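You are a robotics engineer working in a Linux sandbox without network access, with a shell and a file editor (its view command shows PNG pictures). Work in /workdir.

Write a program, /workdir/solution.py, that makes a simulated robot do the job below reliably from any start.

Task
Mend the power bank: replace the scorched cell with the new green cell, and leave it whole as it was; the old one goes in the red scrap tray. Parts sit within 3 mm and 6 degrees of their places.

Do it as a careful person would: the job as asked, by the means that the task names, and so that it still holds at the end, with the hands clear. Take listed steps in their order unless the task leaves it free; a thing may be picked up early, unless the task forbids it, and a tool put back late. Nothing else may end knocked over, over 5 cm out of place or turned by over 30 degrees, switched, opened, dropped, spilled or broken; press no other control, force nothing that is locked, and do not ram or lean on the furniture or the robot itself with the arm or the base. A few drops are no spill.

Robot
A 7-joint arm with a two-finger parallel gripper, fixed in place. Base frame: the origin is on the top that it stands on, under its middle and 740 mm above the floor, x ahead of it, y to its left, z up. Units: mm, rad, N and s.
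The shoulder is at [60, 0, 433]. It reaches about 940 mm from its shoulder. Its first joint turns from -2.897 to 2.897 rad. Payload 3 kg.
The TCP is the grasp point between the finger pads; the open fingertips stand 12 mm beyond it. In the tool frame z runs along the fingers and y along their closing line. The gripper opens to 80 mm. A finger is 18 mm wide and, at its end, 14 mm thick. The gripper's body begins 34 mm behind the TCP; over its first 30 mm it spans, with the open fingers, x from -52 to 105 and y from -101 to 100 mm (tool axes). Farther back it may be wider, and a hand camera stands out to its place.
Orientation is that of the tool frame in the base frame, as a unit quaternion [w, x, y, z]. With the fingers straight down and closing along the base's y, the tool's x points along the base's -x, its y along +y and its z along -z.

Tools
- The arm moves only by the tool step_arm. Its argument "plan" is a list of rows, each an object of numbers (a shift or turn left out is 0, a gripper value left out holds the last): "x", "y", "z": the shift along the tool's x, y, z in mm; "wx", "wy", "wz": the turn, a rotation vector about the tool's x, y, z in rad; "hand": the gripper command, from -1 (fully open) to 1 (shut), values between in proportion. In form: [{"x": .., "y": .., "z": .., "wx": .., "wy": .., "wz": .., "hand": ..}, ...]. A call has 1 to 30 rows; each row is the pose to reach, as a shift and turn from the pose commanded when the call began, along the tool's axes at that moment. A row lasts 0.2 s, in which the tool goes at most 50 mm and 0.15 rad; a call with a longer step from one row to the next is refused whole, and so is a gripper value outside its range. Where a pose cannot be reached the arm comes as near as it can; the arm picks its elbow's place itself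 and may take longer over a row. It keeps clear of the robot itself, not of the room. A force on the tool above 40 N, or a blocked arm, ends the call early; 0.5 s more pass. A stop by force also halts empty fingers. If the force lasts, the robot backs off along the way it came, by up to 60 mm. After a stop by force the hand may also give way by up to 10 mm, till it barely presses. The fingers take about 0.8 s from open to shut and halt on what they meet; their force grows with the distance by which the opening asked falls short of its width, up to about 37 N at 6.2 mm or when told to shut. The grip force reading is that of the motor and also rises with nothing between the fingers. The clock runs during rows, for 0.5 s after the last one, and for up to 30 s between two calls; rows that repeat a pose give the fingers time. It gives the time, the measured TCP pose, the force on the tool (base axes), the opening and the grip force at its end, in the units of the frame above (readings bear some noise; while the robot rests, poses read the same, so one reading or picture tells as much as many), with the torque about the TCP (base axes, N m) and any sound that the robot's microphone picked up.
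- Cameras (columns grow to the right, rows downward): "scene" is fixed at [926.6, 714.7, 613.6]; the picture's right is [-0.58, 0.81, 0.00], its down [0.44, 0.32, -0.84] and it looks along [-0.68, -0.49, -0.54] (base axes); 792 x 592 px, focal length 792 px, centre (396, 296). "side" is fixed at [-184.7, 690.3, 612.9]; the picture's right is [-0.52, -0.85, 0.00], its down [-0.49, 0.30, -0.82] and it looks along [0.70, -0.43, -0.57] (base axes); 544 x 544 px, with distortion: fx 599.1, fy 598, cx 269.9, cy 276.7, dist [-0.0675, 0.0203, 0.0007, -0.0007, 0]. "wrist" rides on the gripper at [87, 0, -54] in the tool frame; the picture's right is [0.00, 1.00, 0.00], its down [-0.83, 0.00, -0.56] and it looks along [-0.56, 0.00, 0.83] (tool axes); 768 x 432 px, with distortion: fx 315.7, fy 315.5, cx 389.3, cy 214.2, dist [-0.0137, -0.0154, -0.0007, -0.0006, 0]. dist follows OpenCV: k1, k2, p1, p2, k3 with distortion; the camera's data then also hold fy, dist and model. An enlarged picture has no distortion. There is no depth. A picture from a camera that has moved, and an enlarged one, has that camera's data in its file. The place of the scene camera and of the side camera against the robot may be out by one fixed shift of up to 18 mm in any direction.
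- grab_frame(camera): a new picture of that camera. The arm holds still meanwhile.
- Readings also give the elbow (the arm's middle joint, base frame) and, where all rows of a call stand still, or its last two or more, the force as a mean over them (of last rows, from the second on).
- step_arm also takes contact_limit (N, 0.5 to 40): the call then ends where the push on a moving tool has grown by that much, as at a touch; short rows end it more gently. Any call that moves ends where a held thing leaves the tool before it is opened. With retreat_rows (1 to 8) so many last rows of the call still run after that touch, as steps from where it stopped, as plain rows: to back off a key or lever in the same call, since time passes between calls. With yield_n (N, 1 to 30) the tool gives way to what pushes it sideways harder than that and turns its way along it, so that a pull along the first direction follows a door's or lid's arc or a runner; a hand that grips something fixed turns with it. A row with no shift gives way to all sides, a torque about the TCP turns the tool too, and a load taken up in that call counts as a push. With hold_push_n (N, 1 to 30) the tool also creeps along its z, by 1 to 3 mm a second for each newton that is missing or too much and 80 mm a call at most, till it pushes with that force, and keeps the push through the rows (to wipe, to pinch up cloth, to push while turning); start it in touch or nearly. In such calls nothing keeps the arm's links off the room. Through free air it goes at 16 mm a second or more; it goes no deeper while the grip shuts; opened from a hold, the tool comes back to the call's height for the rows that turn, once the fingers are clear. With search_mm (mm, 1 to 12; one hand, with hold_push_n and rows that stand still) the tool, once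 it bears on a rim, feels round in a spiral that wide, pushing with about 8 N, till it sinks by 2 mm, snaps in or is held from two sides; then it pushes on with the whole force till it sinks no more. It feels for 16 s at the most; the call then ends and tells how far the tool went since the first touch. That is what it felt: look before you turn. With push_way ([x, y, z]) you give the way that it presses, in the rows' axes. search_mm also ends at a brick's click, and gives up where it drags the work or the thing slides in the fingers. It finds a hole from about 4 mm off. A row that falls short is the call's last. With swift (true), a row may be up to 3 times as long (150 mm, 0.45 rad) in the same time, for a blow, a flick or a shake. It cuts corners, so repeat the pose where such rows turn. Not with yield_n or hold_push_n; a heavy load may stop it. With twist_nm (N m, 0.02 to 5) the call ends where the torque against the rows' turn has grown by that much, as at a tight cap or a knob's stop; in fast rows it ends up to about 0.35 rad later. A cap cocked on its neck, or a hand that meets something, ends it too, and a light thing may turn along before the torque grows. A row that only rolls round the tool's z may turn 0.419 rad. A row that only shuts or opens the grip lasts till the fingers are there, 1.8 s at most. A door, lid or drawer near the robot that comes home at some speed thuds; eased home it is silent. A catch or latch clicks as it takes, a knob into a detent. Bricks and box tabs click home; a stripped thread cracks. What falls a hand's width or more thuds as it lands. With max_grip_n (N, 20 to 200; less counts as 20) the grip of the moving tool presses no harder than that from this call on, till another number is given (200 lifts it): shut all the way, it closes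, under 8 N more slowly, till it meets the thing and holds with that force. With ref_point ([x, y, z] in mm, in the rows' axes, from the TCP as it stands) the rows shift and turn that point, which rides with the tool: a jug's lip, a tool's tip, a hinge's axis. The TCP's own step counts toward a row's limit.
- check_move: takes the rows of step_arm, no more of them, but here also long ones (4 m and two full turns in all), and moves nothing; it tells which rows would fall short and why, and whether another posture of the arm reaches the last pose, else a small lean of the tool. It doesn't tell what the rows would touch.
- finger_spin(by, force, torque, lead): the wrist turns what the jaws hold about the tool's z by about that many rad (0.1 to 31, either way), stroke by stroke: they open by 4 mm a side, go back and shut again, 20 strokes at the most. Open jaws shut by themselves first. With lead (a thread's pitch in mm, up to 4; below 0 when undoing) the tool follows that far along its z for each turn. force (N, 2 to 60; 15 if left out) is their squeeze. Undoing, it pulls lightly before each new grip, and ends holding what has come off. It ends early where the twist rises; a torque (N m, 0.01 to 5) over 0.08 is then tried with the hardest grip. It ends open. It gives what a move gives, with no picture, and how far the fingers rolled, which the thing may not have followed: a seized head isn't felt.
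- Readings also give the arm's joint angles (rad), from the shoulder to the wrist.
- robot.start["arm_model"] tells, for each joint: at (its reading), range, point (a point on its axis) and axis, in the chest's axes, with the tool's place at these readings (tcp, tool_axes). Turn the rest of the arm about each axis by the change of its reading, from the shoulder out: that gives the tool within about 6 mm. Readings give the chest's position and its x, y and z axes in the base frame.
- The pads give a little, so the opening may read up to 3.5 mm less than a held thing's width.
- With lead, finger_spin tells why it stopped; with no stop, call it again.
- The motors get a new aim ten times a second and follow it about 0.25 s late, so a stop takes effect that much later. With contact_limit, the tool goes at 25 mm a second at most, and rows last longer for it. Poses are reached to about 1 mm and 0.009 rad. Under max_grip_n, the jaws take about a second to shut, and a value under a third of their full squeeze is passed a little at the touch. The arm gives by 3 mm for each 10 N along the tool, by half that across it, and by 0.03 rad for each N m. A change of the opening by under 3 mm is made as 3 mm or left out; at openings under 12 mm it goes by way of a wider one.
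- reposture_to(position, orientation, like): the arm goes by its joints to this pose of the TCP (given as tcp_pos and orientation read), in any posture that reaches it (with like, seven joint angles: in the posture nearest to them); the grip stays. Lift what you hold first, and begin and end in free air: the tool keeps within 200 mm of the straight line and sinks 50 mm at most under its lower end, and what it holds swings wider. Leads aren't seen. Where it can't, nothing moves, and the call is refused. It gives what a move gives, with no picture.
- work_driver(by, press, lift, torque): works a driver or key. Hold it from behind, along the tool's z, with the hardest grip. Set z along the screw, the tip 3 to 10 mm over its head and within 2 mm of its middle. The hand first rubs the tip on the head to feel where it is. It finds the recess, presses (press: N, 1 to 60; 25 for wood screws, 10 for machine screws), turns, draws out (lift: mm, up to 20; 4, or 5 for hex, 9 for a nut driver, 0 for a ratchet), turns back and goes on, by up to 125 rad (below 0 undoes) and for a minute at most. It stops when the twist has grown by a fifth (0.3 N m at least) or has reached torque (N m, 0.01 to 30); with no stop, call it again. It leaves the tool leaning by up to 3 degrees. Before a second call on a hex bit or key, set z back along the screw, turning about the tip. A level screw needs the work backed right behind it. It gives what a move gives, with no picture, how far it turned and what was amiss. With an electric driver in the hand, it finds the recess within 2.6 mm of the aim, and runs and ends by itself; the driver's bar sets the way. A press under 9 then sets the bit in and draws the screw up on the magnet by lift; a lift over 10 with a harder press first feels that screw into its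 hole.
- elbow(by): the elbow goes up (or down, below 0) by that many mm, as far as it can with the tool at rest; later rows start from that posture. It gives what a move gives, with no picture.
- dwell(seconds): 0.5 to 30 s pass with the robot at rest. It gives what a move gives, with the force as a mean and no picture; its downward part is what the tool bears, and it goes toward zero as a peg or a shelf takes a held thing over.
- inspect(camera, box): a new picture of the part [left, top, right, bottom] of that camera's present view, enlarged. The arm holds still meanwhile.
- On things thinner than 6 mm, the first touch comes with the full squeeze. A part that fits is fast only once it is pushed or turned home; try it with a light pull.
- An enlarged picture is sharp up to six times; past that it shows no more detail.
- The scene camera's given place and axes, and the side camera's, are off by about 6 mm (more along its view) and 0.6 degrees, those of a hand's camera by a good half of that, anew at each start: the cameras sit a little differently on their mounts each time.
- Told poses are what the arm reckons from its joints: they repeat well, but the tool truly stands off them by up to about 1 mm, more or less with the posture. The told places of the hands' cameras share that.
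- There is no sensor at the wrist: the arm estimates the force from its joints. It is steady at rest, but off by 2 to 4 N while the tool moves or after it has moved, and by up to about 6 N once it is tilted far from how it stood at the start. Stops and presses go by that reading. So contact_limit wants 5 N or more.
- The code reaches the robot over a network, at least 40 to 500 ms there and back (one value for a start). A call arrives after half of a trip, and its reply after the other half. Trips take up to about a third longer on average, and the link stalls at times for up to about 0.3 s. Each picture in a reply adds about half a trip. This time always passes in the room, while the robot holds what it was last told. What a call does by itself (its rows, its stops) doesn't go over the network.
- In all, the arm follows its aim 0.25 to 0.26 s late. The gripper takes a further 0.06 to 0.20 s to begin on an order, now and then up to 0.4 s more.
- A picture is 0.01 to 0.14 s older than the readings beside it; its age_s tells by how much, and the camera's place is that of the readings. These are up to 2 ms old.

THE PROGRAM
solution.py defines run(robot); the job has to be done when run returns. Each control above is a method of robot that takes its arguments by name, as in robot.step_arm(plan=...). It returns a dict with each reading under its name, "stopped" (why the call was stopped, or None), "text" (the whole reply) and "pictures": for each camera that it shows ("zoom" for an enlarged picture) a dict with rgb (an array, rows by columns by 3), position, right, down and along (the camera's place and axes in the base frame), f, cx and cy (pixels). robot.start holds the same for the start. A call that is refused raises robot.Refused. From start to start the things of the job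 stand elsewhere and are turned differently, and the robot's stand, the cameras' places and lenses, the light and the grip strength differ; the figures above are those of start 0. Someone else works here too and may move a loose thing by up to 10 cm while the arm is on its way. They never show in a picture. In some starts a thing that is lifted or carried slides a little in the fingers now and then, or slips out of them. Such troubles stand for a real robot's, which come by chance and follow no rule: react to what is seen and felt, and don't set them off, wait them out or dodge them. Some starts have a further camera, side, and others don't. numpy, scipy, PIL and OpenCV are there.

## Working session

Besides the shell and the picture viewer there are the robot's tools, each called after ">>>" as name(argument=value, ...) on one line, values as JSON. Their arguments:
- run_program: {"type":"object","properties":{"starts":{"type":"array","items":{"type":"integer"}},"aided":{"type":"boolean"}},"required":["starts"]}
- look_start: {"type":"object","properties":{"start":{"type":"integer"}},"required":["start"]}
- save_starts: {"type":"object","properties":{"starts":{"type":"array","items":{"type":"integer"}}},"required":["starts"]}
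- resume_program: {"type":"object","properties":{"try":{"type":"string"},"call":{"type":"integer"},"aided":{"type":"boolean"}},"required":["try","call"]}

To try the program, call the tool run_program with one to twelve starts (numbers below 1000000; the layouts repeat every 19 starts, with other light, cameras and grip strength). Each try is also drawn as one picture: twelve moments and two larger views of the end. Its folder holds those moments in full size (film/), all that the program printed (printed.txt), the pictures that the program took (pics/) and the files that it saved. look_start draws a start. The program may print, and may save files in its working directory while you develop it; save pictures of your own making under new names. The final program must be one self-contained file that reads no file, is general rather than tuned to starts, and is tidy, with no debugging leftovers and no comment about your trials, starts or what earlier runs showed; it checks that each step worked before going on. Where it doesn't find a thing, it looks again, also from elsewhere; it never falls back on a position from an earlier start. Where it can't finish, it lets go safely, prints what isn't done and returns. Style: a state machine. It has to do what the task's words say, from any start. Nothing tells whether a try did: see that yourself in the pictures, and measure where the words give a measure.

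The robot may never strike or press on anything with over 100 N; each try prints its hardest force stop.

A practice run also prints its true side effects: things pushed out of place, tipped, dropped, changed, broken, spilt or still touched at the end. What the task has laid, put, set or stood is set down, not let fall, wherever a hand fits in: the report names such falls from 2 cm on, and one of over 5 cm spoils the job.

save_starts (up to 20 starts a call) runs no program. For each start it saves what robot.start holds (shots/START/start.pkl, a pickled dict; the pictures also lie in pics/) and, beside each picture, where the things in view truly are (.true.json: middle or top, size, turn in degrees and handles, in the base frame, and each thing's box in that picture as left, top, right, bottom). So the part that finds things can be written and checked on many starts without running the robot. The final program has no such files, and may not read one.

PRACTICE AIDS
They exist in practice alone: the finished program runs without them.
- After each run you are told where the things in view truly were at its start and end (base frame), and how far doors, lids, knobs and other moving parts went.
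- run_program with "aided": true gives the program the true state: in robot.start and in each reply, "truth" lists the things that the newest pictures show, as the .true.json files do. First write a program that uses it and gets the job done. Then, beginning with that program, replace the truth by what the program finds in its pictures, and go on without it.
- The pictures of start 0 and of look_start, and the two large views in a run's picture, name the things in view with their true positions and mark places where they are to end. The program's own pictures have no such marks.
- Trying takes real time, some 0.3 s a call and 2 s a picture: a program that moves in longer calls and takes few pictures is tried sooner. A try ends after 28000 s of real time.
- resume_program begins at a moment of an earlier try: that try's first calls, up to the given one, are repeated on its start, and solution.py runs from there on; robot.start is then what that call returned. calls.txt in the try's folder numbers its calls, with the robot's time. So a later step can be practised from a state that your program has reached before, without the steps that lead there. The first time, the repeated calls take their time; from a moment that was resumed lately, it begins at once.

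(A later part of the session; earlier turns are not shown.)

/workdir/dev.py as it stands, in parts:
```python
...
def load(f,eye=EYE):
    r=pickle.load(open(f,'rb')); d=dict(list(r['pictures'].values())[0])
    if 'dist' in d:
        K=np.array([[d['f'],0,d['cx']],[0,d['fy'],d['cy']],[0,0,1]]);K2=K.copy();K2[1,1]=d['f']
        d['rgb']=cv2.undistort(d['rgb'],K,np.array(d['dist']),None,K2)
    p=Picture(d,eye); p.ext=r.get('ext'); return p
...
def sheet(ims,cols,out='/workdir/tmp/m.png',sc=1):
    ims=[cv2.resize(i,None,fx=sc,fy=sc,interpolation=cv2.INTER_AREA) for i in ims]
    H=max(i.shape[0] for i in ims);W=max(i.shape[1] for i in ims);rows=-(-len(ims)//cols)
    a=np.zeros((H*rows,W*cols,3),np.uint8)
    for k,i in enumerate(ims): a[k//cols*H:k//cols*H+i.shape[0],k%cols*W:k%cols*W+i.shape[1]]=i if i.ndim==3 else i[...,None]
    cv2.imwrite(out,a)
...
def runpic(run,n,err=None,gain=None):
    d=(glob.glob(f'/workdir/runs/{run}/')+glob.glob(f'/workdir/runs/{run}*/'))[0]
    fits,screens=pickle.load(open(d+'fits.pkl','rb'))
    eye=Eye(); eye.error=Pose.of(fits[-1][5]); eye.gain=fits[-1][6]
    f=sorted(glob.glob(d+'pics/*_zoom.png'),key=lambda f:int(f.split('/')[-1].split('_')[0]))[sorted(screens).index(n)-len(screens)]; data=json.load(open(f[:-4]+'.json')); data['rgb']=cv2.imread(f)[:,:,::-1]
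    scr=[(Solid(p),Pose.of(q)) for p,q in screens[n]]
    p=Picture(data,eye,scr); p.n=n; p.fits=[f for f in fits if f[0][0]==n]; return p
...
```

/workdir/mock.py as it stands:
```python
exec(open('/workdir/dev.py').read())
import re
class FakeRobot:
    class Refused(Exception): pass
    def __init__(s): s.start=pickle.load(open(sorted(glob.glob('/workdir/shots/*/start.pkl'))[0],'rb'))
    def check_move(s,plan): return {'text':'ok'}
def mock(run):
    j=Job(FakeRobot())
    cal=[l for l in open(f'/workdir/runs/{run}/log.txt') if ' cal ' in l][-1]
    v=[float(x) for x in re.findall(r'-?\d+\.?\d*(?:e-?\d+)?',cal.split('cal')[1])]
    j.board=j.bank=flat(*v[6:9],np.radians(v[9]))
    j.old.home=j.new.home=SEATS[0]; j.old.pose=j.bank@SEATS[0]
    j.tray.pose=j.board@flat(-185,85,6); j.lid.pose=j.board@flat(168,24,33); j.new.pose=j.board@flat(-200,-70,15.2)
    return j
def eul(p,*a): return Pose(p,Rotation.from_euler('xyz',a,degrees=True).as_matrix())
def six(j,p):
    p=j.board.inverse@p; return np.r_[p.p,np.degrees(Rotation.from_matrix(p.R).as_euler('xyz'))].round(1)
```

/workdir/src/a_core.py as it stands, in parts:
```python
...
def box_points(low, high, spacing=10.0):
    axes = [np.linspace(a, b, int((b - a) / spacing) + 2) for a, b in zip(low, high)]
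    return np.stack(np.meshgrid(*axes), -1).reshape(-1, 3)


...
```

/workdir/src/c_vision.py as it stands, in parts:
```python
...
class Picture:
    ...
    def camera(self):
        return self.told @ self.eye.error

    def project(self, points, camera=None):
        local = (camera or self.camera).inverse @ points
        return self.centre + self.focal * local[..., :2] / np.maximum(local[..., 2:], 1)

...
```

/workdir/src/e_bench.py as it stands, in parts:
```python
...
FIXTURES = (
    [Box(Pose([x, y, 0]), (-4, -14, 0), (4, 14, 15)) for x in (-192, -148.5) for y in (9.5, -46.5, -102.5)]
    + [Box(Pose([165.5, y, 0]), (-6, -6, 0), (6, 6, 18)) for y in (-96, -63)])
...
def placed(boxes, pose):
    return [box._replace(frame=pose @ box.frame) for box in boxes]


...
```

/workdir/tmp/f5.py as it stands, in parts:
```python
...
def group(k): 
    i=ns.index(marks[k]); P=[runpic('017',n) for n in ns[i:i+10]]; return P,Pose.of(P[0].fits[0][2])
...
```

```bash
cd /workdir && cat > lg.sh <<'E'
#!/bin/bash
# lg.sh run from to : compact log
grep -v "   step\|   check\|  fit \|\]  [a-z_]* *[a-z ]*$" runs/$1/log.txt | awk -v a=$2 -v b=$3 '{n=substr($1,2)+0} n>=a && n<=b' | cut -c1-${4:-140}
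E
cat > st.sh <<'E'
#!/bin/bash
awk -v a=$2 -v b=$3 '{n=substr($1,2)+0} n>=a && n<=b' runs/$1/log.txt | cut -c1-${4:-170}
E
chmod +x lg.sh st.sh; n=$(grep DROP runs/025_start0/log.txt | cut -d']' -f1 | tr -d '['); ./lg.sh 025_start0 $n $((n+100)); grep -n "stopped" runs/025_start6/log.txt | grep -v contact_limit | cut -c1-260
```

```text
[163] DROP strap row 3 of 9
[163] SETBACK the strap has left the fingers
[164] FIT_STRAP
[168]    TRUTH {'cell strap': ([377.0, 273.0, 14.0], -1.0, 180)}
[171]   found strap [-99.65, -7.07, 5.8, -179.72, 7.74, -1.28]
[173]   grip [ -7.78   0.   -13.81  -0.    -0.     3.14] [47.   56.    9.84]
[183]    TRUTH {'cell strap': ([377.0, 273.0, 51.0], -1.0, 178)}
[183]   hold [-8.92  0.6  15.51] [-179.97   -5.25   -0.08]
[187]    TRUTH {'cell strap': ([452.0, 364.0, 51.0], 90.0, 180)}
[187]   hold [-9.17 -0.29 15.5 ] [179.89  -5.    -0.11]
[187]   carry -> True [-24.0, 84.0, 6.0, 180.0, 0.0, 90.0]
[193] SETBACK the strap has to be gripped anew
[194] FIT_STRAP
[197]    TRUTH {'cell strap': ([451.0, 364.0, 14.0], 90.0, 180)}
[201]   found strap [-23.81, 84.22, 5.53, 179.82, 0.88, 90.21]
[203]   grip [  2.86   0.   -16.01  -1.28  -0.     2.87] [47.   56.    8.16]
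[213]    TRUTH {'cell strap': ([453.0, 364.0, 51.0], 90.0, 180)}
[213]   hold [-9.54 -0.64 12.84] [-179.4   -47.91   -0.22]
[216]    TRUTH {'cell strap': ([464.0, 363.0, 52.0], 90.0, 174)}
[216]   hold [-9.15 -0.57 12.95] [-179.2   -47.59   -0.19]
[216]   carry -> True [-12.0, 84.0, 6.73, 180.0, -5.73, 90.0]
[222] SETBACK the strap has to be gripped anew
[223] FIT_STRAP
[226]    TRUTH {'cell strap': ([464.0, 364.0, 14.0], 90.0, 180)}
[230]   found strap [-11.63, 84.09, 5.68, 179.81, 0.15, 89.63]
[232]   grip [  2.86   0.   -16.01  -1.28  -0.     2.87] [47.   56.    8.16]
[242]    TRUTH {'cell strap': ([465.0, 364.0, 52.0], 90.0, 180)}
[242]   hold [-9.02 -0.1  12.6 ] [-179.93  -45.38    0.26]
[245]    TRUTH {'cell strap': ([464.0, 363.0, 51.0], 90.0, 174)}
[245]   hold [-8.87 -0.46 12.92] [-179.55  -45.76    0.02]
[245]   carry -> True [-12.0, 84.0, 6.73, 180.0, -5.73, 90.0]
[251] SETBACK the strap has to be gripped anew
[252] FIT_STRAP
[255]    TRUTH {'cell strap': ([463.0, 364.0, 14.0], 90.0, 180)}
[259]   found strap [-11.74, 84.25, 5.28, -179.72, 0.14, 89.95]
[261]   grip [  2.86   0.   -16.01  -1.28  -0.     2.87] [47.   56.    8.16]
348:[194]    step 1  t 281.6 [275.2, 209.7, 26.9] F [-0.8, -0.1, 1.1] T [0.07, -0.14, -0.04] w 17.0 ['stopped in row 1: the force on the tool passed its limit at 40 N (the readings are from after the stop); the commanded pose is now the measured one']
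```

```bash
cd /workdir && ./lg.sh 025_start6 80 140;  ./lg.sh 025_start6 225 300 | grep -v "green\|scorched"
```

```text
[80]    TRUTH {'cell strap': ([442.0, 282.0, 53.0], -16.0, 153)}
[84]   found strap [-33.2, -6.08, 53.14, 1.14, 0.35, -13.55]
[94]   found strap [-30.54, 1.43, 51.28, 8.81, 0.2, -11.42]
[96]   grip [0.   0.   3.6  0.   3.14 0.  ] [47. 60.  0.]
[103] SETBACK the fingers missed the strap
[104] REMOVE_STRAP
[107]    TRUTH {'cell strap': ([442.0, 280.0, 53.0], -15.0, 153), 'power bank lid': ([644.0, 304.0, 20.0], 180.0, 0), 'scorched cell': ([491
[111]   found strap [-30.41, 0.42, 50.99, -0.81, 14.26, -11.52]
[121]   found strap [-29.6, 0.32, 44.77, -173.68, -25.24, -14.46]
[124]   grip [ -1.78   0.   -16.2   -0.76  -0.     3.05] [47.   56.    8.86]
[134]    TRUTH {'cell strap': ([442.0, 281.0, 71.0], -14.0, 153)}
[134]   hold [-8.43  0.23 12.24] [-179.68  -29.35   -0.04]
[138]    TRUTH {'cell strap': ([465.0, 362.0, 53.0], 90.0, 168)}
[138]   hold [-7.46 -1.42 12.44] [-179.5   -29.28   -0.05]
[138]   carry -> True [-12.0, 84.0, 7.46, 180.0, -11.46, 90.0]
[234]    TRUTH {'cell strap': ([466.0, 364.0, 52.0], 90.0, 180)}
[234]   hold [-8.86 -1.5  14.31] [-179.97  -47.21    0.08]
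[237]    TRUTH {'cell strap': ([620.0, 296.0, 78.0], 89.0, 107)}
[237]   hold [-8.98 -1.89 14.8 ] [-179.63  -54.45   -0.06]
[237]   carry -> True [145.06, 23.96, 40.47, 180.0, -72.81, 89.78]
[243] SETBACK the strap has to be gripped anew
[243] FIT_STRAP
[246]    TRUTH {'cell strap': ([620.0, 288.0, 41.0], -90.0, 74)}
[250]   found strap [144.75, 16.19, 42.25, -1.24, -74.17, -88.74]
[252]   grip [11.91  0.    2.98 -3.05 -0.    0.75] [47.   56.    4.52]
[262]    TRUTH {'cell strap': ([622.0, 288.0, 59.0], -89.0, 75)}
[262]   hold [-9.33 -1.6   9.79] [  -0.01  -28.05 -179.89]
[266]    TRUTH {'cell strap': ([612.0, 302.0, 77.0], 0.0, 0)}
[266]   hold [-5.88 -0.2   9.13] [  0.22 -27.99 179.97]
[266]   carry -> True [133.06, 24.01, 48.8, 0.0, 0.0, -0.22]
[272] SETBACK the strap has to be gripped anew
[272] FIT_STRAP
[275]    TRUTH {'cell strap': ([609.0, 304.0, 42.0], 0.0, 0)}
[279]   found strap [134.2, 24.42, 49.16, -0.1, 3.66, -0.26]
[281]   grip [0.   0.   3.6  0.   3.14 0.  ] [47. 60.  0.]
[291]    TRUTH {'cell strap': ([610.0, 304.0, 59.0], -1.0, 0)}
[291]   hold [-0.77 -0.27  5.06] [ 0.14 -0.76  0.06]
[294]    TRUTH {'cell strap': ([505.0, 279.0, 73.0], -1.0, 1)}
[294]   hold [-0.94 -0.36  4.7 ] [ 0.18 -0.58  0.15]
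[294]   carry -> True [30.3, -1.0, 60.85, 0.26, 0.83, -0.17]
```

```bash
cd /workdir && ./st.sh 025_start6 180 207 150; echo; ./lg.sh 025_start11 40 75 | head -30
```

```text
[180]   fit green [180] [-197.04, -71.08, 14.9, 0.27, 1.4, -18.16] sup 1.00
[180]   found new cell [-197.04, -71.08, 15.22, 0.0, 0.0, -18.16]
[180]  take new cell
[180]  approach new cell
[182]    step 8  t 266.2 [272.3, 199.2, 69.2] F [0.9, -0.4, -1.1] T [0.08, -0.03, 0.04] w 25.9 
[182]   grip [-4.   -1.98  9.31  0.    3.12  0.33] [17.   24.    0.82]
[182]  confirm new cell
[183]   fit green [183] [-197.37, -71.09, 15.22, 0.0, 0.0, -18.15] sup 0.97
[183]  grasp new cell
[184]    step 1  t 268.5 [272.3, 199.3, 69.2] F [0.6, -0.6, -1.1] T [0.1, -0.08, 0.03] w 22.9 
[185]    step 2  t 269.9 [273.4, 205.5, 40.6] F [1.0, -0.2, -0.6] T [0.09, 0.0, 0.08] w 22.9 
[186]    step 6 {'contact_limit': 7} t 272.4 [274.3, 208.5, 26.7] F [-0.1, 0.3, -1.6] T [0.08, -0.12, 0.07] w 22.9 ["stopped in row 6: the force on th
[187]    step 2  t 273.7 [274.3, 208.4, 26.7] F [-0.8, 0.1, 1.0] T [0.13, -0.15, 0.07] w 22.9 
[188]    step 1  t 274.8 [274.3, 208.4, 26.7] F [-1.1, -0.1, 4.0] T [0.17, -0.16, 0.08] w 22.9 
[189]    step 1  t 275.9 [274.3, 208.5, 26.6] F [-3.8, -1.2, 7.7] T [0.21, -0.14, 0.1] w 22.9 
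[190]    step 1  t 277.0 [274.3, 208.5, 26.6] F [-3.8, -1.0, 7.5] T [0.17, -0.16, 0.1] w 22.9 
[191]    step 1  t 278.1 [274.3, 208.4, 26.5] F [-5.9, -0.7, 10.7] T [0.31, -0.11, 0.13] w 22.9 
[192]    step 1  t 279.2 [274.4, 208.4, 26.5] F [-6.2, -1.1, 13.9] T [0.34, -0.13, 0.12] w 22.9 
[193]    step 1  t 280.3 [274.4, 208.4, 26.5] F [-6.1, -0.9, 13.8] T [0.34, -0.13, 0.13] w 22.9 
[194]    step 1  t 281.6 [275.2, 209.7, 26.9] F [-0.8, -0.1, 1.1] T [0.07, -0.14, -0.04] w 17.0 ['stopped in row 1: the force on the tool passed its l
[195]    step 2  t 282.9 [275.4, 209.6, 27.7] F [-1.1, -2.3, -2.6] T [-0.06, -0.12, -0.05] w 17.0 
[196]    step 8  t 285.4 [275.6, 210.7, 40.3] F [-0.1, 0.1, -3.5] T [0.03, -0.16, -0.26] w 17.0 
[197]    step 3  t 286.9 [275.6, 210.8, 65.8] F [0.0, -0.8, -3.2] T [0.06, -0.13, -0.21] w 17.0 
[197]  measure_hold
[198]    TRUTH {'green cell': ([279.0, 212.0, 55.0], 162.0, 2)}
[198]   fit green [198] [-195.55, -68.13, 54.03, 1.76, -0.14, -18.04] sup 0.89
[198]   hold [-4.72  0.18 13.09] [ 0.   -0.48 -0.02]
[198]  carry
[200]    step 15  t 291.9 [488.4, 300.3, 81.3] F [-0.2, -0.7, -0.9] T [0.07, -0.06, -0.01] w 17.0 
[200]  measure_hold
[201]    TRUTH {'green cell': ([491.0, 296.0, 71.0], 180.0, 34)}
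[201]   fit green [201] [15.78, 15.74, 70.31, -21.79, -0.01, -0.15] sup 0.78
[201]   hold [-4.17  0.41 12.65] [-0.   -0.16  0.18]
[201]   carry -> True [16.32, 15.28, 44.4, -22.0, 0.0, -0.04]
[201]  sight_bank
[202]    TRUTH {'cell strap': ([464.0, 365.0, 14.0], 90.0, 180)}
[202]   fit not blue [202] [-0.21, 0.44, 0.0, 0.0, 0.0, 0.06] sup 1.00
[203]    step 2  t 294.4 [488.2, 300.2, 71.1] F [-0.3, 1.0, -0.3] T [-0.23, -0.01, -0.01] w 17.0 
[204]    step 11 {'contact_limit': 5} t 297.8 [488.5, 301.0, 56.0] F [-0.9, 0.2, -1.1] T [-0.3, -0.12, 0.1] w 17.0 ["stopped in row 11: the force on t
[205]    step 1  t 298.9 [488.5, 301.0, 56.0] F [-0.6, 0.0, -0.9] T [-0.3, -0.1, 0.06] w 17.0 
[206]    step 1  t 300.2 [488.5, 301.1, 55.9] F [-0.8, 1.1, -1.6] T [-0.31, -0.1, 0.11] w 22.9 
[207]    step 3  t 301.7 [488.1, 317.7, 98.1] F [-1.5, 0.9, -1.2] T [-0.14, -0.2, -0.04] w 22.9 
[207] INSERT_NEW_CELL
[207]  find new cell
[207]  study new cell

[42]    TRUTH {'scrap tray': ([290.0, 365.0, 19.0], 180.0, 0)}
[42]   hold [-0.21 -0.6  -9.86] [-0.25  0.35  0.16]
[45]    TRUTH {'power bank lid': ([474.0, 280.0, 82.0], -180.0, 0), 'scrap tray': ([290.0, 365.0, 19.0], -180.0, 0)}
[45]   hold [ -0.05  -0.7  -10.13] [-0.44  0.27  0.13]
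[46]   home [ 0.22 -0.49 63.01  0.    0.   -0.  ]
[48] SETBACK the lid has left the fingers
[48] REMOVE_LID
[51]    TRUTH {'cell strap': ([506.0, 280.0, 53.0], -180.0, 0), 'power bank lid': ([605.0, 307.0, 28.0], -179.0, 8), 'scorched cell': ([491.
[55]   found lid [132.08, 27.81, 42.79, -2.26, 8.54, 0.92]
[65]   found lid [132.01, 27.37, 42.4, -1.58, 8.38, 0.97]
[67]   grip [  0.     0.   -10.     0.     3.14   0.  ] [58.6 74.   0. ]
```

```bash
cd /workdir && n=$(grep -n "FIT_STRAP" runs/025_start11/log.txt | head -1 | cut -d'[' -f2 | cut -d']' -f1); ./lg.sh 025_start11 $n 350 130 | grep -v FIT_STRAP
```

```text
[188]   cells_match -> True
[195]   found strap [-124.21, -7.78, 7.86, 173.65, -0.94, -5.8]
[197]   grip [  0.    13.   -13.5   -0.    -0.     1.57] [14.5 25.   9. ]
[207]    TRUTH {'green cell': ([490.0, 295.0, 45.0], -180.0, 21), 'cell strap': ([351.0, 273.0, 51.0], -6.0, 179)}
[207]   hold [-13.84  -0.28  14.72] [180.     0.66  89.74]
[210]    TRUTH {'cell strap': ([440.0, 364.0, 51.0], -90.0, 179)}
[210]   hold [-14.79  -0.36  14.5 ] [180.     1.01  89.67]
[210]   carry -> True [-36.0, 84.0, 6.0, -180.0, 0.0, -90.0]
[216] SETBACK the strap has to be gripped anew
[220]    TRUTH {'cell strap': ([439.0, 364.0, 14.0], -90.0, 180)}
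[224]   found strap [-36.18, 83.24, 5.84, -179.95, -0.03, -90.45]
[226]   grip [ -2.86   0.   -16.01   0.     0.84   0.  ] [47.   56.    8.16]
[237]    TRUTH {'cell strap': ([441.0, 364.0, 52.0], -90.0, 179)}
[237]   hold [-9.26 -0.49 13.19] [-179.93   42.35  179.69]
[240]    TRUTH {'cell strap': ([463.0, 363.0, 52.0], -90.0, 172)}
[240]   hold [-9.71 -0.6  13.5 ] [179.61  42.39 179.45]
[240]   carry -> True [-12.0, 84.0, 6.73, -180.0, 5.73, -90.0]
[246] SETBACK the strap has to be gripped anew
[250]    TRUTH {'cell strap': ([463.0, 363.0, 14.0], -90.0, 180)}
[254]   found strap [-12.08, 83.16, 5.86, 179.22, -0.99, -89.78]
[256]   grip [ -2.86   0.   -16.01   0.     0.84   0.  ] [47.   56.    8.16]
[266]    TRUTH {'cell strap': ([463.0, 363.0, 50.0], -90.0, 180)}
[266]   hold [-10.93  -0.61  14.84] [179.92  46.59 179.84]
[269]    TRUTH {'cell strap': ([620.0, 296.0, 81.0], -91.0, 106)}
[269]   hold [-11.14  -0.25  14.32] [179.31  53.79 179.37]
[269]   carry -> True [144.51, 23.98, 40.47, 180.0, 72.81, -90.22]
[275] SETBACK the strap has to be gripped anew
[278]    TRUTH {'cell strap': ([621.0, 290.0, 41.0], 90.0, 74)}
[282]   found strap [145.3, 17.53, 42.43, -1.91, 73.61, 87.75]
[284]   grip [-11.91   0.     2.98   0.     2.66   0.  ] [47.   56.    4.52]
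[294]    TRUTH {'cell strap': ([621.0, 290.0, 59.0], 90.0, 76)}
[294]   hold [-9.27 -0.23  9.15] [-0.15 30.63 -0.11]
[298]    TRUTH {'cell strap': ([367.0, 219.0, 52.0], 0.0, 0)}
[298]   hold [-11.77  -0.63  11.57] [-0.27 33.98 -0.31]
[298]   carry -> True [-108.0, -60.0, 21.7, 0.0, 0.0, 0.0]
[301] SETBACK something is in the way of the strap
[305]    TRUTH {'cell strap': ([608.0, 251.0, 53.0], 90.0, 3)}
[305]   hold [-9.12 -0.52  9.41] [-0.17 31.41 -0.32]
[305]   carry -> True [132.0, -24.0, 21.7, 0.0, 0.0, 90.0]
[311] SETBACK the strap has to be gripped anew
[315]    TRUTH {'cell strap': ([607.0, 255.0, 14.0], 90.0, 0)}
[319]   found strap [132.59, -25.43, 23.33, 5.93, 4.16, 90.39]
[321]   grip [0.   0.   3.6  0.   3.14 0.  ] [47. 60.  0.]
[331]    TRUTH {'cell strap': ([608.0, 254.0, 51.0], 89.0, 2)}
[331]   hold [-0.61 -0.48  5.13] [ 1.18  0.42 -0.29]
[334]    TRUTH {'cell strap': ([506.0, 280.0, 73.0], -1.0, 0)}
[334]   hold [-1.44 -0.62  5.18] [ 1.53  0.53 -0.02]
[334]   carry -> True [30.27, -0.63, 60.4, 0.25, 0.4, 0.01]
[342]    TRUTH {'green cell': ([490.0, 295.0, 45.0], 180.0, 21), 'cell strap': ([506.0, 280.0, 53.0], -1.0, 0), 'clamped power ban
[345]   found strap [30.86, -0.25, 60.4, 0.0, 0.0, -0.71]
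[345] FIT_LID
[348]   found lid [167.58, 23.4, 33.1, 0.0, 0.0, -0.26]
[350]   grip [  0.     0.   -10.     0.     3.14   0.  ] [58.6 74.   0. ]
```

```bash
cd /workdir && ./st.sh 025_start11 297 304 150 | grep step; cat > tmp/t1.py <<'E'
exec(open('/workdir/mock.py').read())
fits,sc=pickle.load(open('runs/025_start6/fits.pkl','rb'))
j=mock('025_start6')
ims=[]
for run,n in [('025_start6',180),('025_start6',183),('025_start6',198),('024_start0',107)]:
    j=mock(run); p=runpic(run,n); im=np.clip(p.raw*1.5,0,255).astype(np.uint8)[:,:,::-1].copy()
    for b in placed(FIXTURES,j.board):
        c=p.project(b.frame@box_points(b.low,b.high,1000))
        for i in range(8):
            for k in range(i):
                if bin(i^k).count('1')==1 and np.abs(c[[i,k]]).max()<3000: cv2.line(im,tuple(c[i].round().astype(int)),tuple(c[k].round().astype(int)),(0,255,255),1)
    ims.append(im)
sheet(ims,2)
E
python3 tmp/t1.py
```

```text
[297]    step 14  t 326.4 [355.2, 218.9, 61.4] F [0.0, 0.8, -0.7] T [-0.13, -0.06, 0.01] w 47.0 
[299]    step 2  t 327.5 [352.6, 219.7, 61.7] F [1.0, 0.6, -1.2] T [-0.14, 0.05, -0.19] w 47.0 
[300]    step 7 {'contact_limit': 7} t 330.5 [353.2, 226.3, 44.0] F [-0.4, 1.5, -0.5] T [-0.05, 0.0, -0.2] w 47.0 ['the forearm leant on something, up
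[301]    step 3  t 331.7 [352.0, 219.7, 77.1] F [0.1, 0.7, -0.9] T [0.17, 0.08, -0.11] w 47.0 ['hardest press of base, trunk or arm so far: 42 N']
[302]    step 2  t 332.6 [345.7, 219.3, 86.4] F [1.4, 0.7, -1.1] T [-0.11, 0.05, -0.06] w 47.0 ['hardest press of base, trunk or arm so far: 42 N']
[304]    step 19  t 338.1 [607.7, 239.1, 62.2] F [1.2, 0.1, 0.0] T [-0.12, 0.22, 0.04] w 47.0 ['the forearm leant on something, up to 10 N', 'hardest 
```

View /workdir/tmp/m.png

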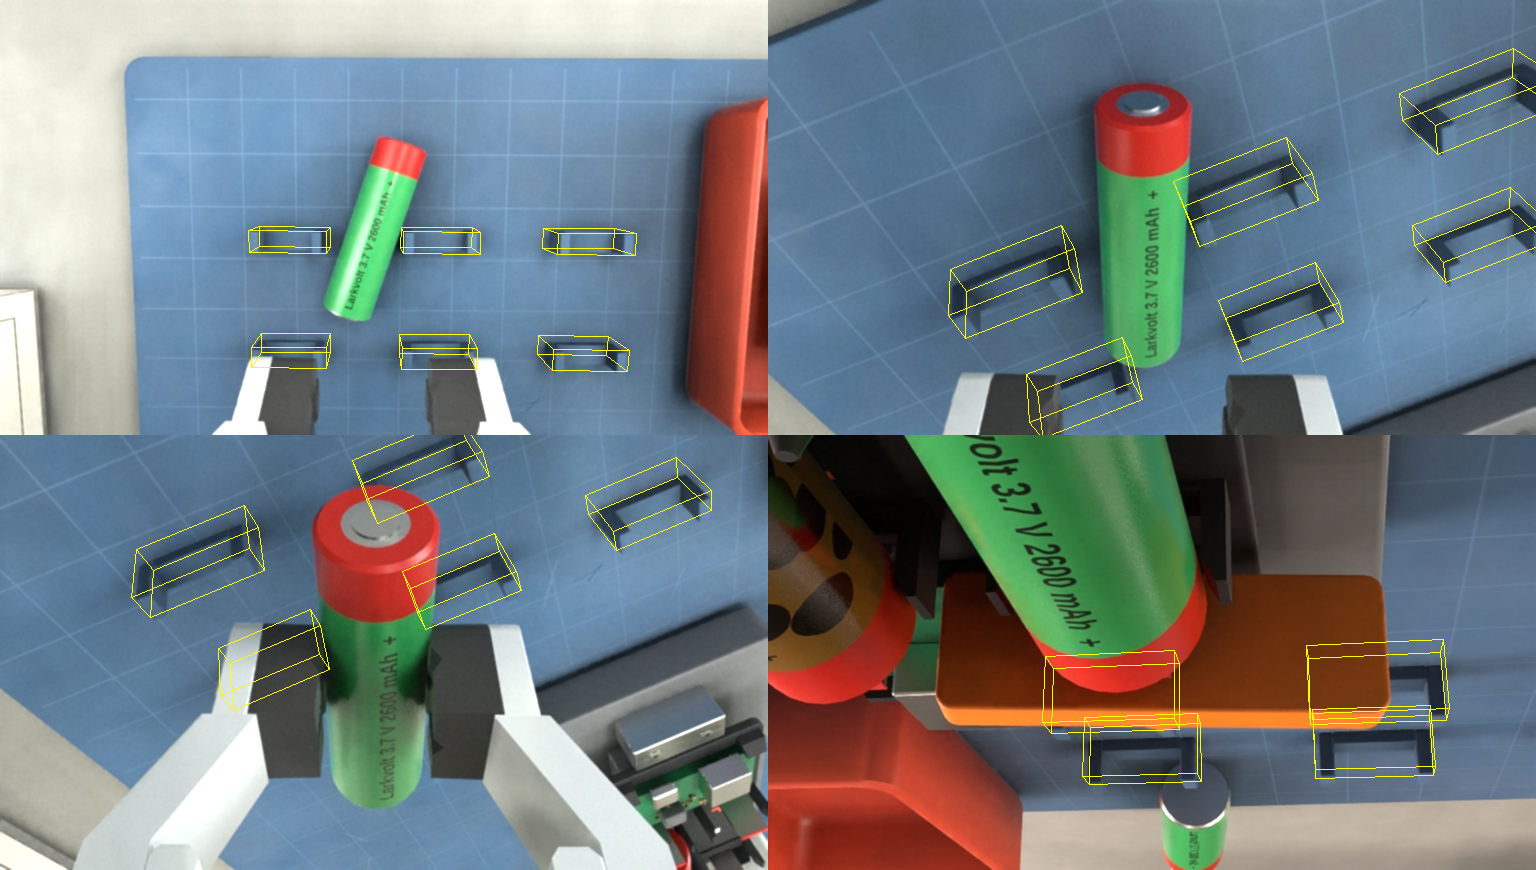

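```bash
cd /workdir && cat > tmp/t1.py <<'E'
exec(open('/workdir/mock.py').read())
ims=[]
for run,n,c0 in [('025_start6',180,(-192,-46.5)),('025_start6',183,(-192,-46.5)),('025_start6',183,(-148.5,-46.5)),('025_start6',198,(-192,-102.5)),('025_start6',198,(-192,9.5)),('024_start0',107,(-192,9.5))]:
    j=mock(run); p=runpic(run,n); im=np.clip(p.raw*1.8,0,255).astype(np.uint8)[:,:,::-1].copy()
    c=p.project(j.board@[*c0,11]); h=int(22*p.focal/np.linalg.norm(p.camera.p-j.board@[*c0,11])); s=240/h
    im=cv2.resize(cv2.getRectSubPix(im,(2*h,2*h),tuple(map(float,c))),(480,480),interpolation=cv2.INTER_CUBIC)
    for y in (-11.5,11.5):
        for z,col in [(6,(255,255,255)),(12,(255,0,255)),(15,(0,255,255)),(18,(0,0,255))]:
            u=(p.project(j.board@[c0[0],c0[1]+y,z])-c)*s+240
            cv2.circle(im,tuple(u.round().astype(int)),3,col,-1)
    ims.append(im)
sheet(ims,3)
E
python3 tmp/t1.py; grep "offset" runs/025_start6/log.txt;  awk '/^\[300\]/' runs/025_start11/log.txt
```

```text
[164]   offset [0.   0.02 1.69] side 15.55
[300]    step 7 {'contact_limit': 7} t 330.5 [353.2, 226.3, 44.0] F [-0.4, 1.5, -0.5] T [-0.05, 0.0, -0.2] w 47.0 ['the forearm leant on something, up to 43 N', 'hardest press of base, trunk or arm so far: 42 N', 'stopped in row 7: the arm was blocked (forearm on something outside); the commanded pose is now the measured one']
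```

View /workdir/tmp/m.png

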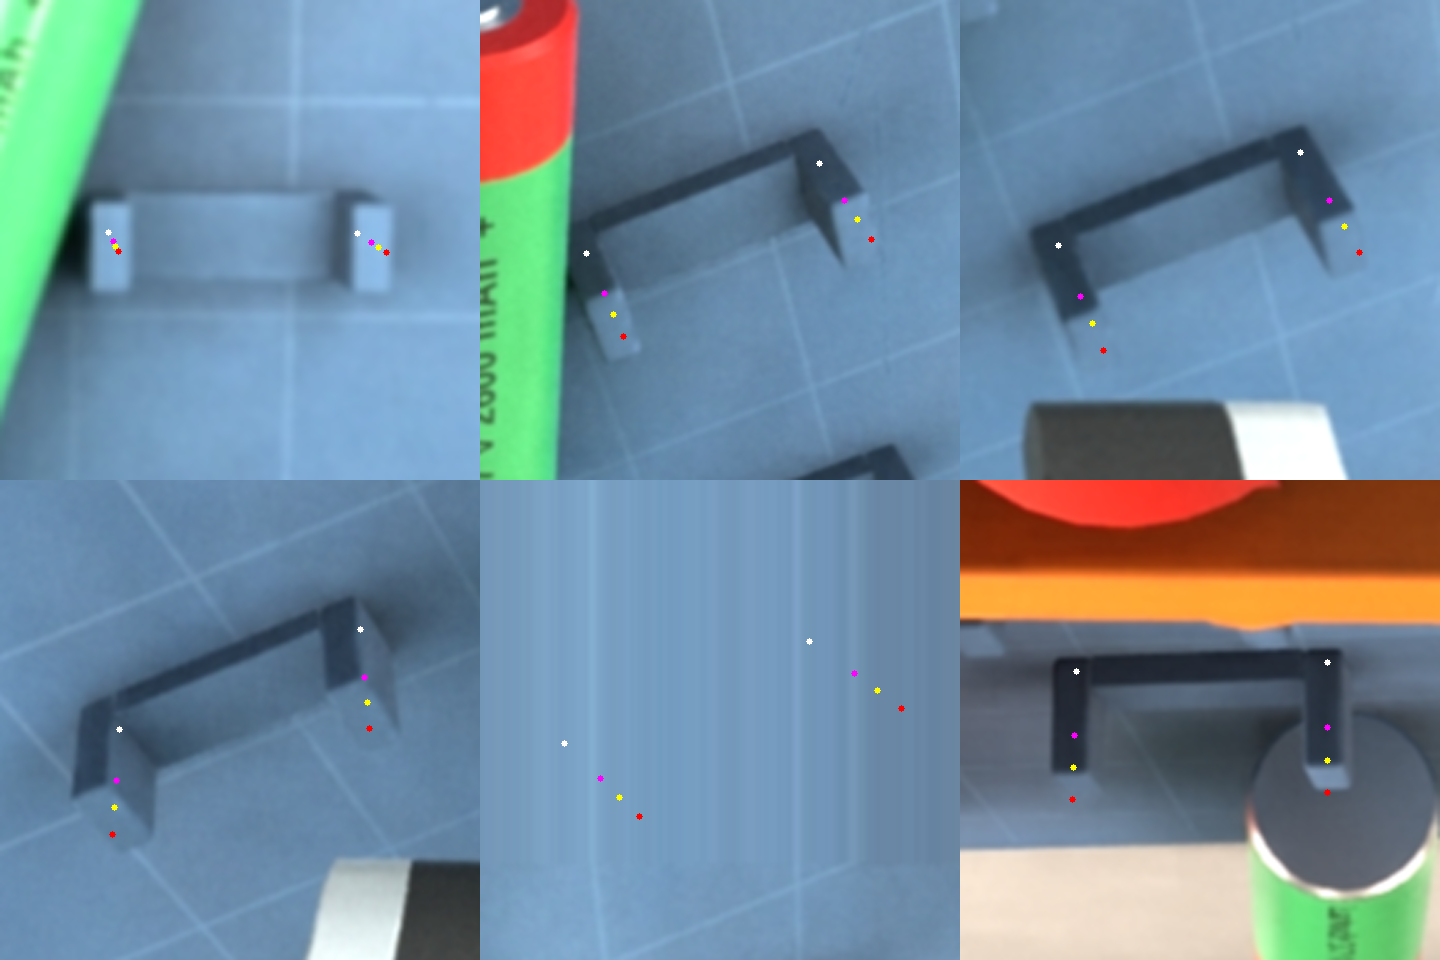

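```bash
cd /workdir && cp solution.py tmp/sol_keep.py && cat > solution.py <<'E'
def run(robot):
    print(robot.start["text"][:900])
    robot.grab_frame(camera="scene")
E
sed -n 298,303p runs/025_start11/calls.txt | cut -c1-150
```

```text
298 326.4 s step_arm
299 326.5 s inspect
300 327.5 s step_arm
301 330.5 s step_arm
302 331.7 s step_arm
303 332.6 s step_arm
```

>>> resume_program(try="025_start11", call=300)

```text
start 11: the program ran to its end; ended at 328 s after 1 calls; force stops 0; side effects: pb strap is still touched; picture: runs/026_start11/film.png
truly, at the start (base frame, mm): green cell middle [242.0, 267.0, 15.0], turned -51.0 degrees; power bank lid middle [475.0, 280.0, 49.0], turned -180.0 degrees; red scrap tray top [290.0, 365.0, 10.0], turned -180.0 degrees; power bank leaflet middle [441.0, -34.0, 133.0], turned 178.0 degrees; clamped power bank middle [475.0, 280.0, 29.0], turned -180.0 degrees; blue job board middle [475.0, 265.0, 9.0], turned -180.0 degrees; scrap tray middle [290.0, 365.0, 19.0], turned -180.0 degrees
truly, at the end (base frame, mm): green cell middle [491.0, 264.0, 45.0], turned 180.0 degrees; green cell middle [490.0, 295.0, 45.0], turned -180.0 degrees; cell strap middle [365.0, 220.0, 53.0], turned 0.0 degrees; power bank lid middle [643.0, 304.0, 20.0], turned 180.0 degrees; scorched cell middle [290.0, 363.0, 19.0], turned -180.0 degrees; red scrap tray top [290.0, 365.0, 10.0], turned -180.0 degrees; clamped power bank middle [475.0, 280.0, 29.0], turned -180.0 degrees; blue job board middle [475.0, 265.0, 9.0], turned 180.0 degrees; scrap tray middle [290.0, 365.0, 19.0], turned -180.0 degrees; power bank leaflet middle [441.0, -34.0, 133.0], turned 178.0 degrees
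time_s: 327.5
tcp_pos: [352.5, 219.4, 61.7]
orientation: [0.293, 0.002, 0.956, -0.001]
contact_force: [1.0, 0.6, -1.2]
torque: [-0.14, 0.05, -0.19]
grip_width: 47.0
grasp_force: 29.0
joint angles: [-0.867, 1.391, 0.958, 2.737, -2.642, 1.428, 2.075]
elbow: [318.0, -200.1, 443.0]
joints allow a turn about the tool's z of: [0.175, -6.283]
chest position: [-0.1, -0.0, 433.0]
chest axes: [[1.0, 0.0, 0.0], [0.0, 1.0, 0.0], [0.0, 0.0, 1.0]]
```

View /workdir/runs/026_start11/film.png

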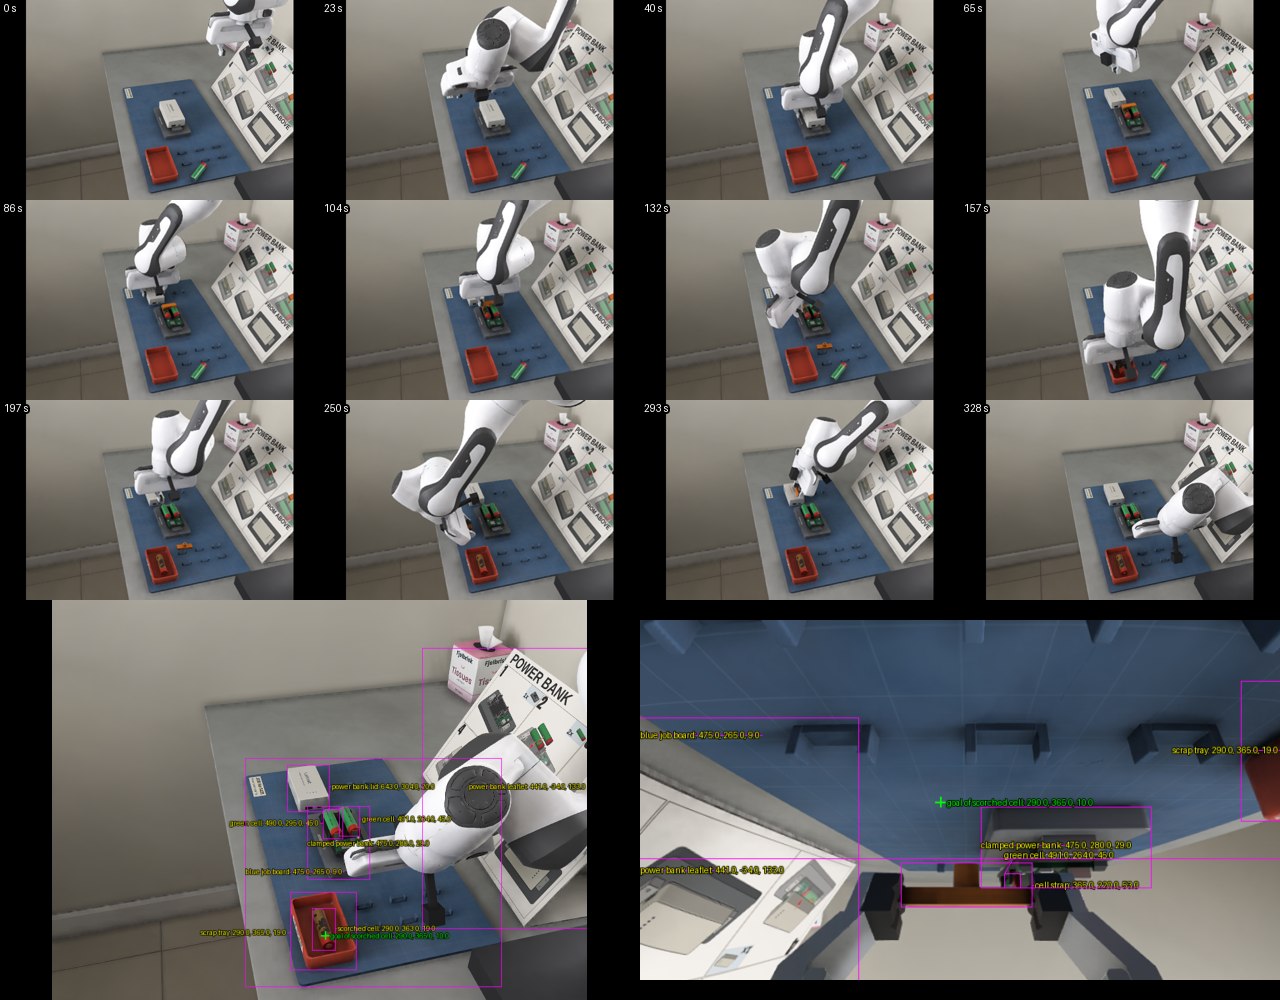

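```bash
cd /workdir && cp tmp/sol_keep.py solution.py; python3 - <<'E'
import glob,re
for f in sorted(glob.glob('runs/02[0-5]_*/log.txt')):
    L=open(f).read().split('\n')
    for i,l in enumerate(L):
        if '  grasp ' in l:
            st=[]
            for m in L[i+1:i+16]:
                if '   step' not in m: break
                st.append(m)
            k=[n for n,m in enumerate(st) if 'contact_limit' in m]
            if not k: continue
            F=[max(abs(float(x)) for x in re.search(r'F \[(.*?)\]',m).group(1).split(',')) for m in st]
            if ('stopped' in st[k[0]] or max(F)>5) and '024_start0' not in f: print(f[5:-8],l,'stop' if 'stopped' in st[k[0]] else '',[re.search(r'\] F',m) and float(re.search(r', ([-\d.]+)\] F',m).group(1)) for m in st[k[0]:k[0]+9]],[round(x) for x in F[k[0]:]])
E
```

```text
023_start1 [162]  grasp strap stop [52.1, 51.9, 51.9, 51.8, 51.8, 51.7, 51.6, 51.6, 51.4] [1, 4, 4, 7, 6, 8, 11, 10, 10, 9, 1, 1]
025_start6 [97]  grasp strap  [53.8, 53.8, 53.1, 53.1] [2, 2, 8, 2]
025_start6 [183]  grasp new cell stop [26.7, 26.7, 26.7, 26.6, 26.6, 26.5, 26.5, 26.5, 26.9] [2, 1, 4, 8, 8, 11, 14, 14, 1, 3, 4, 3]
```

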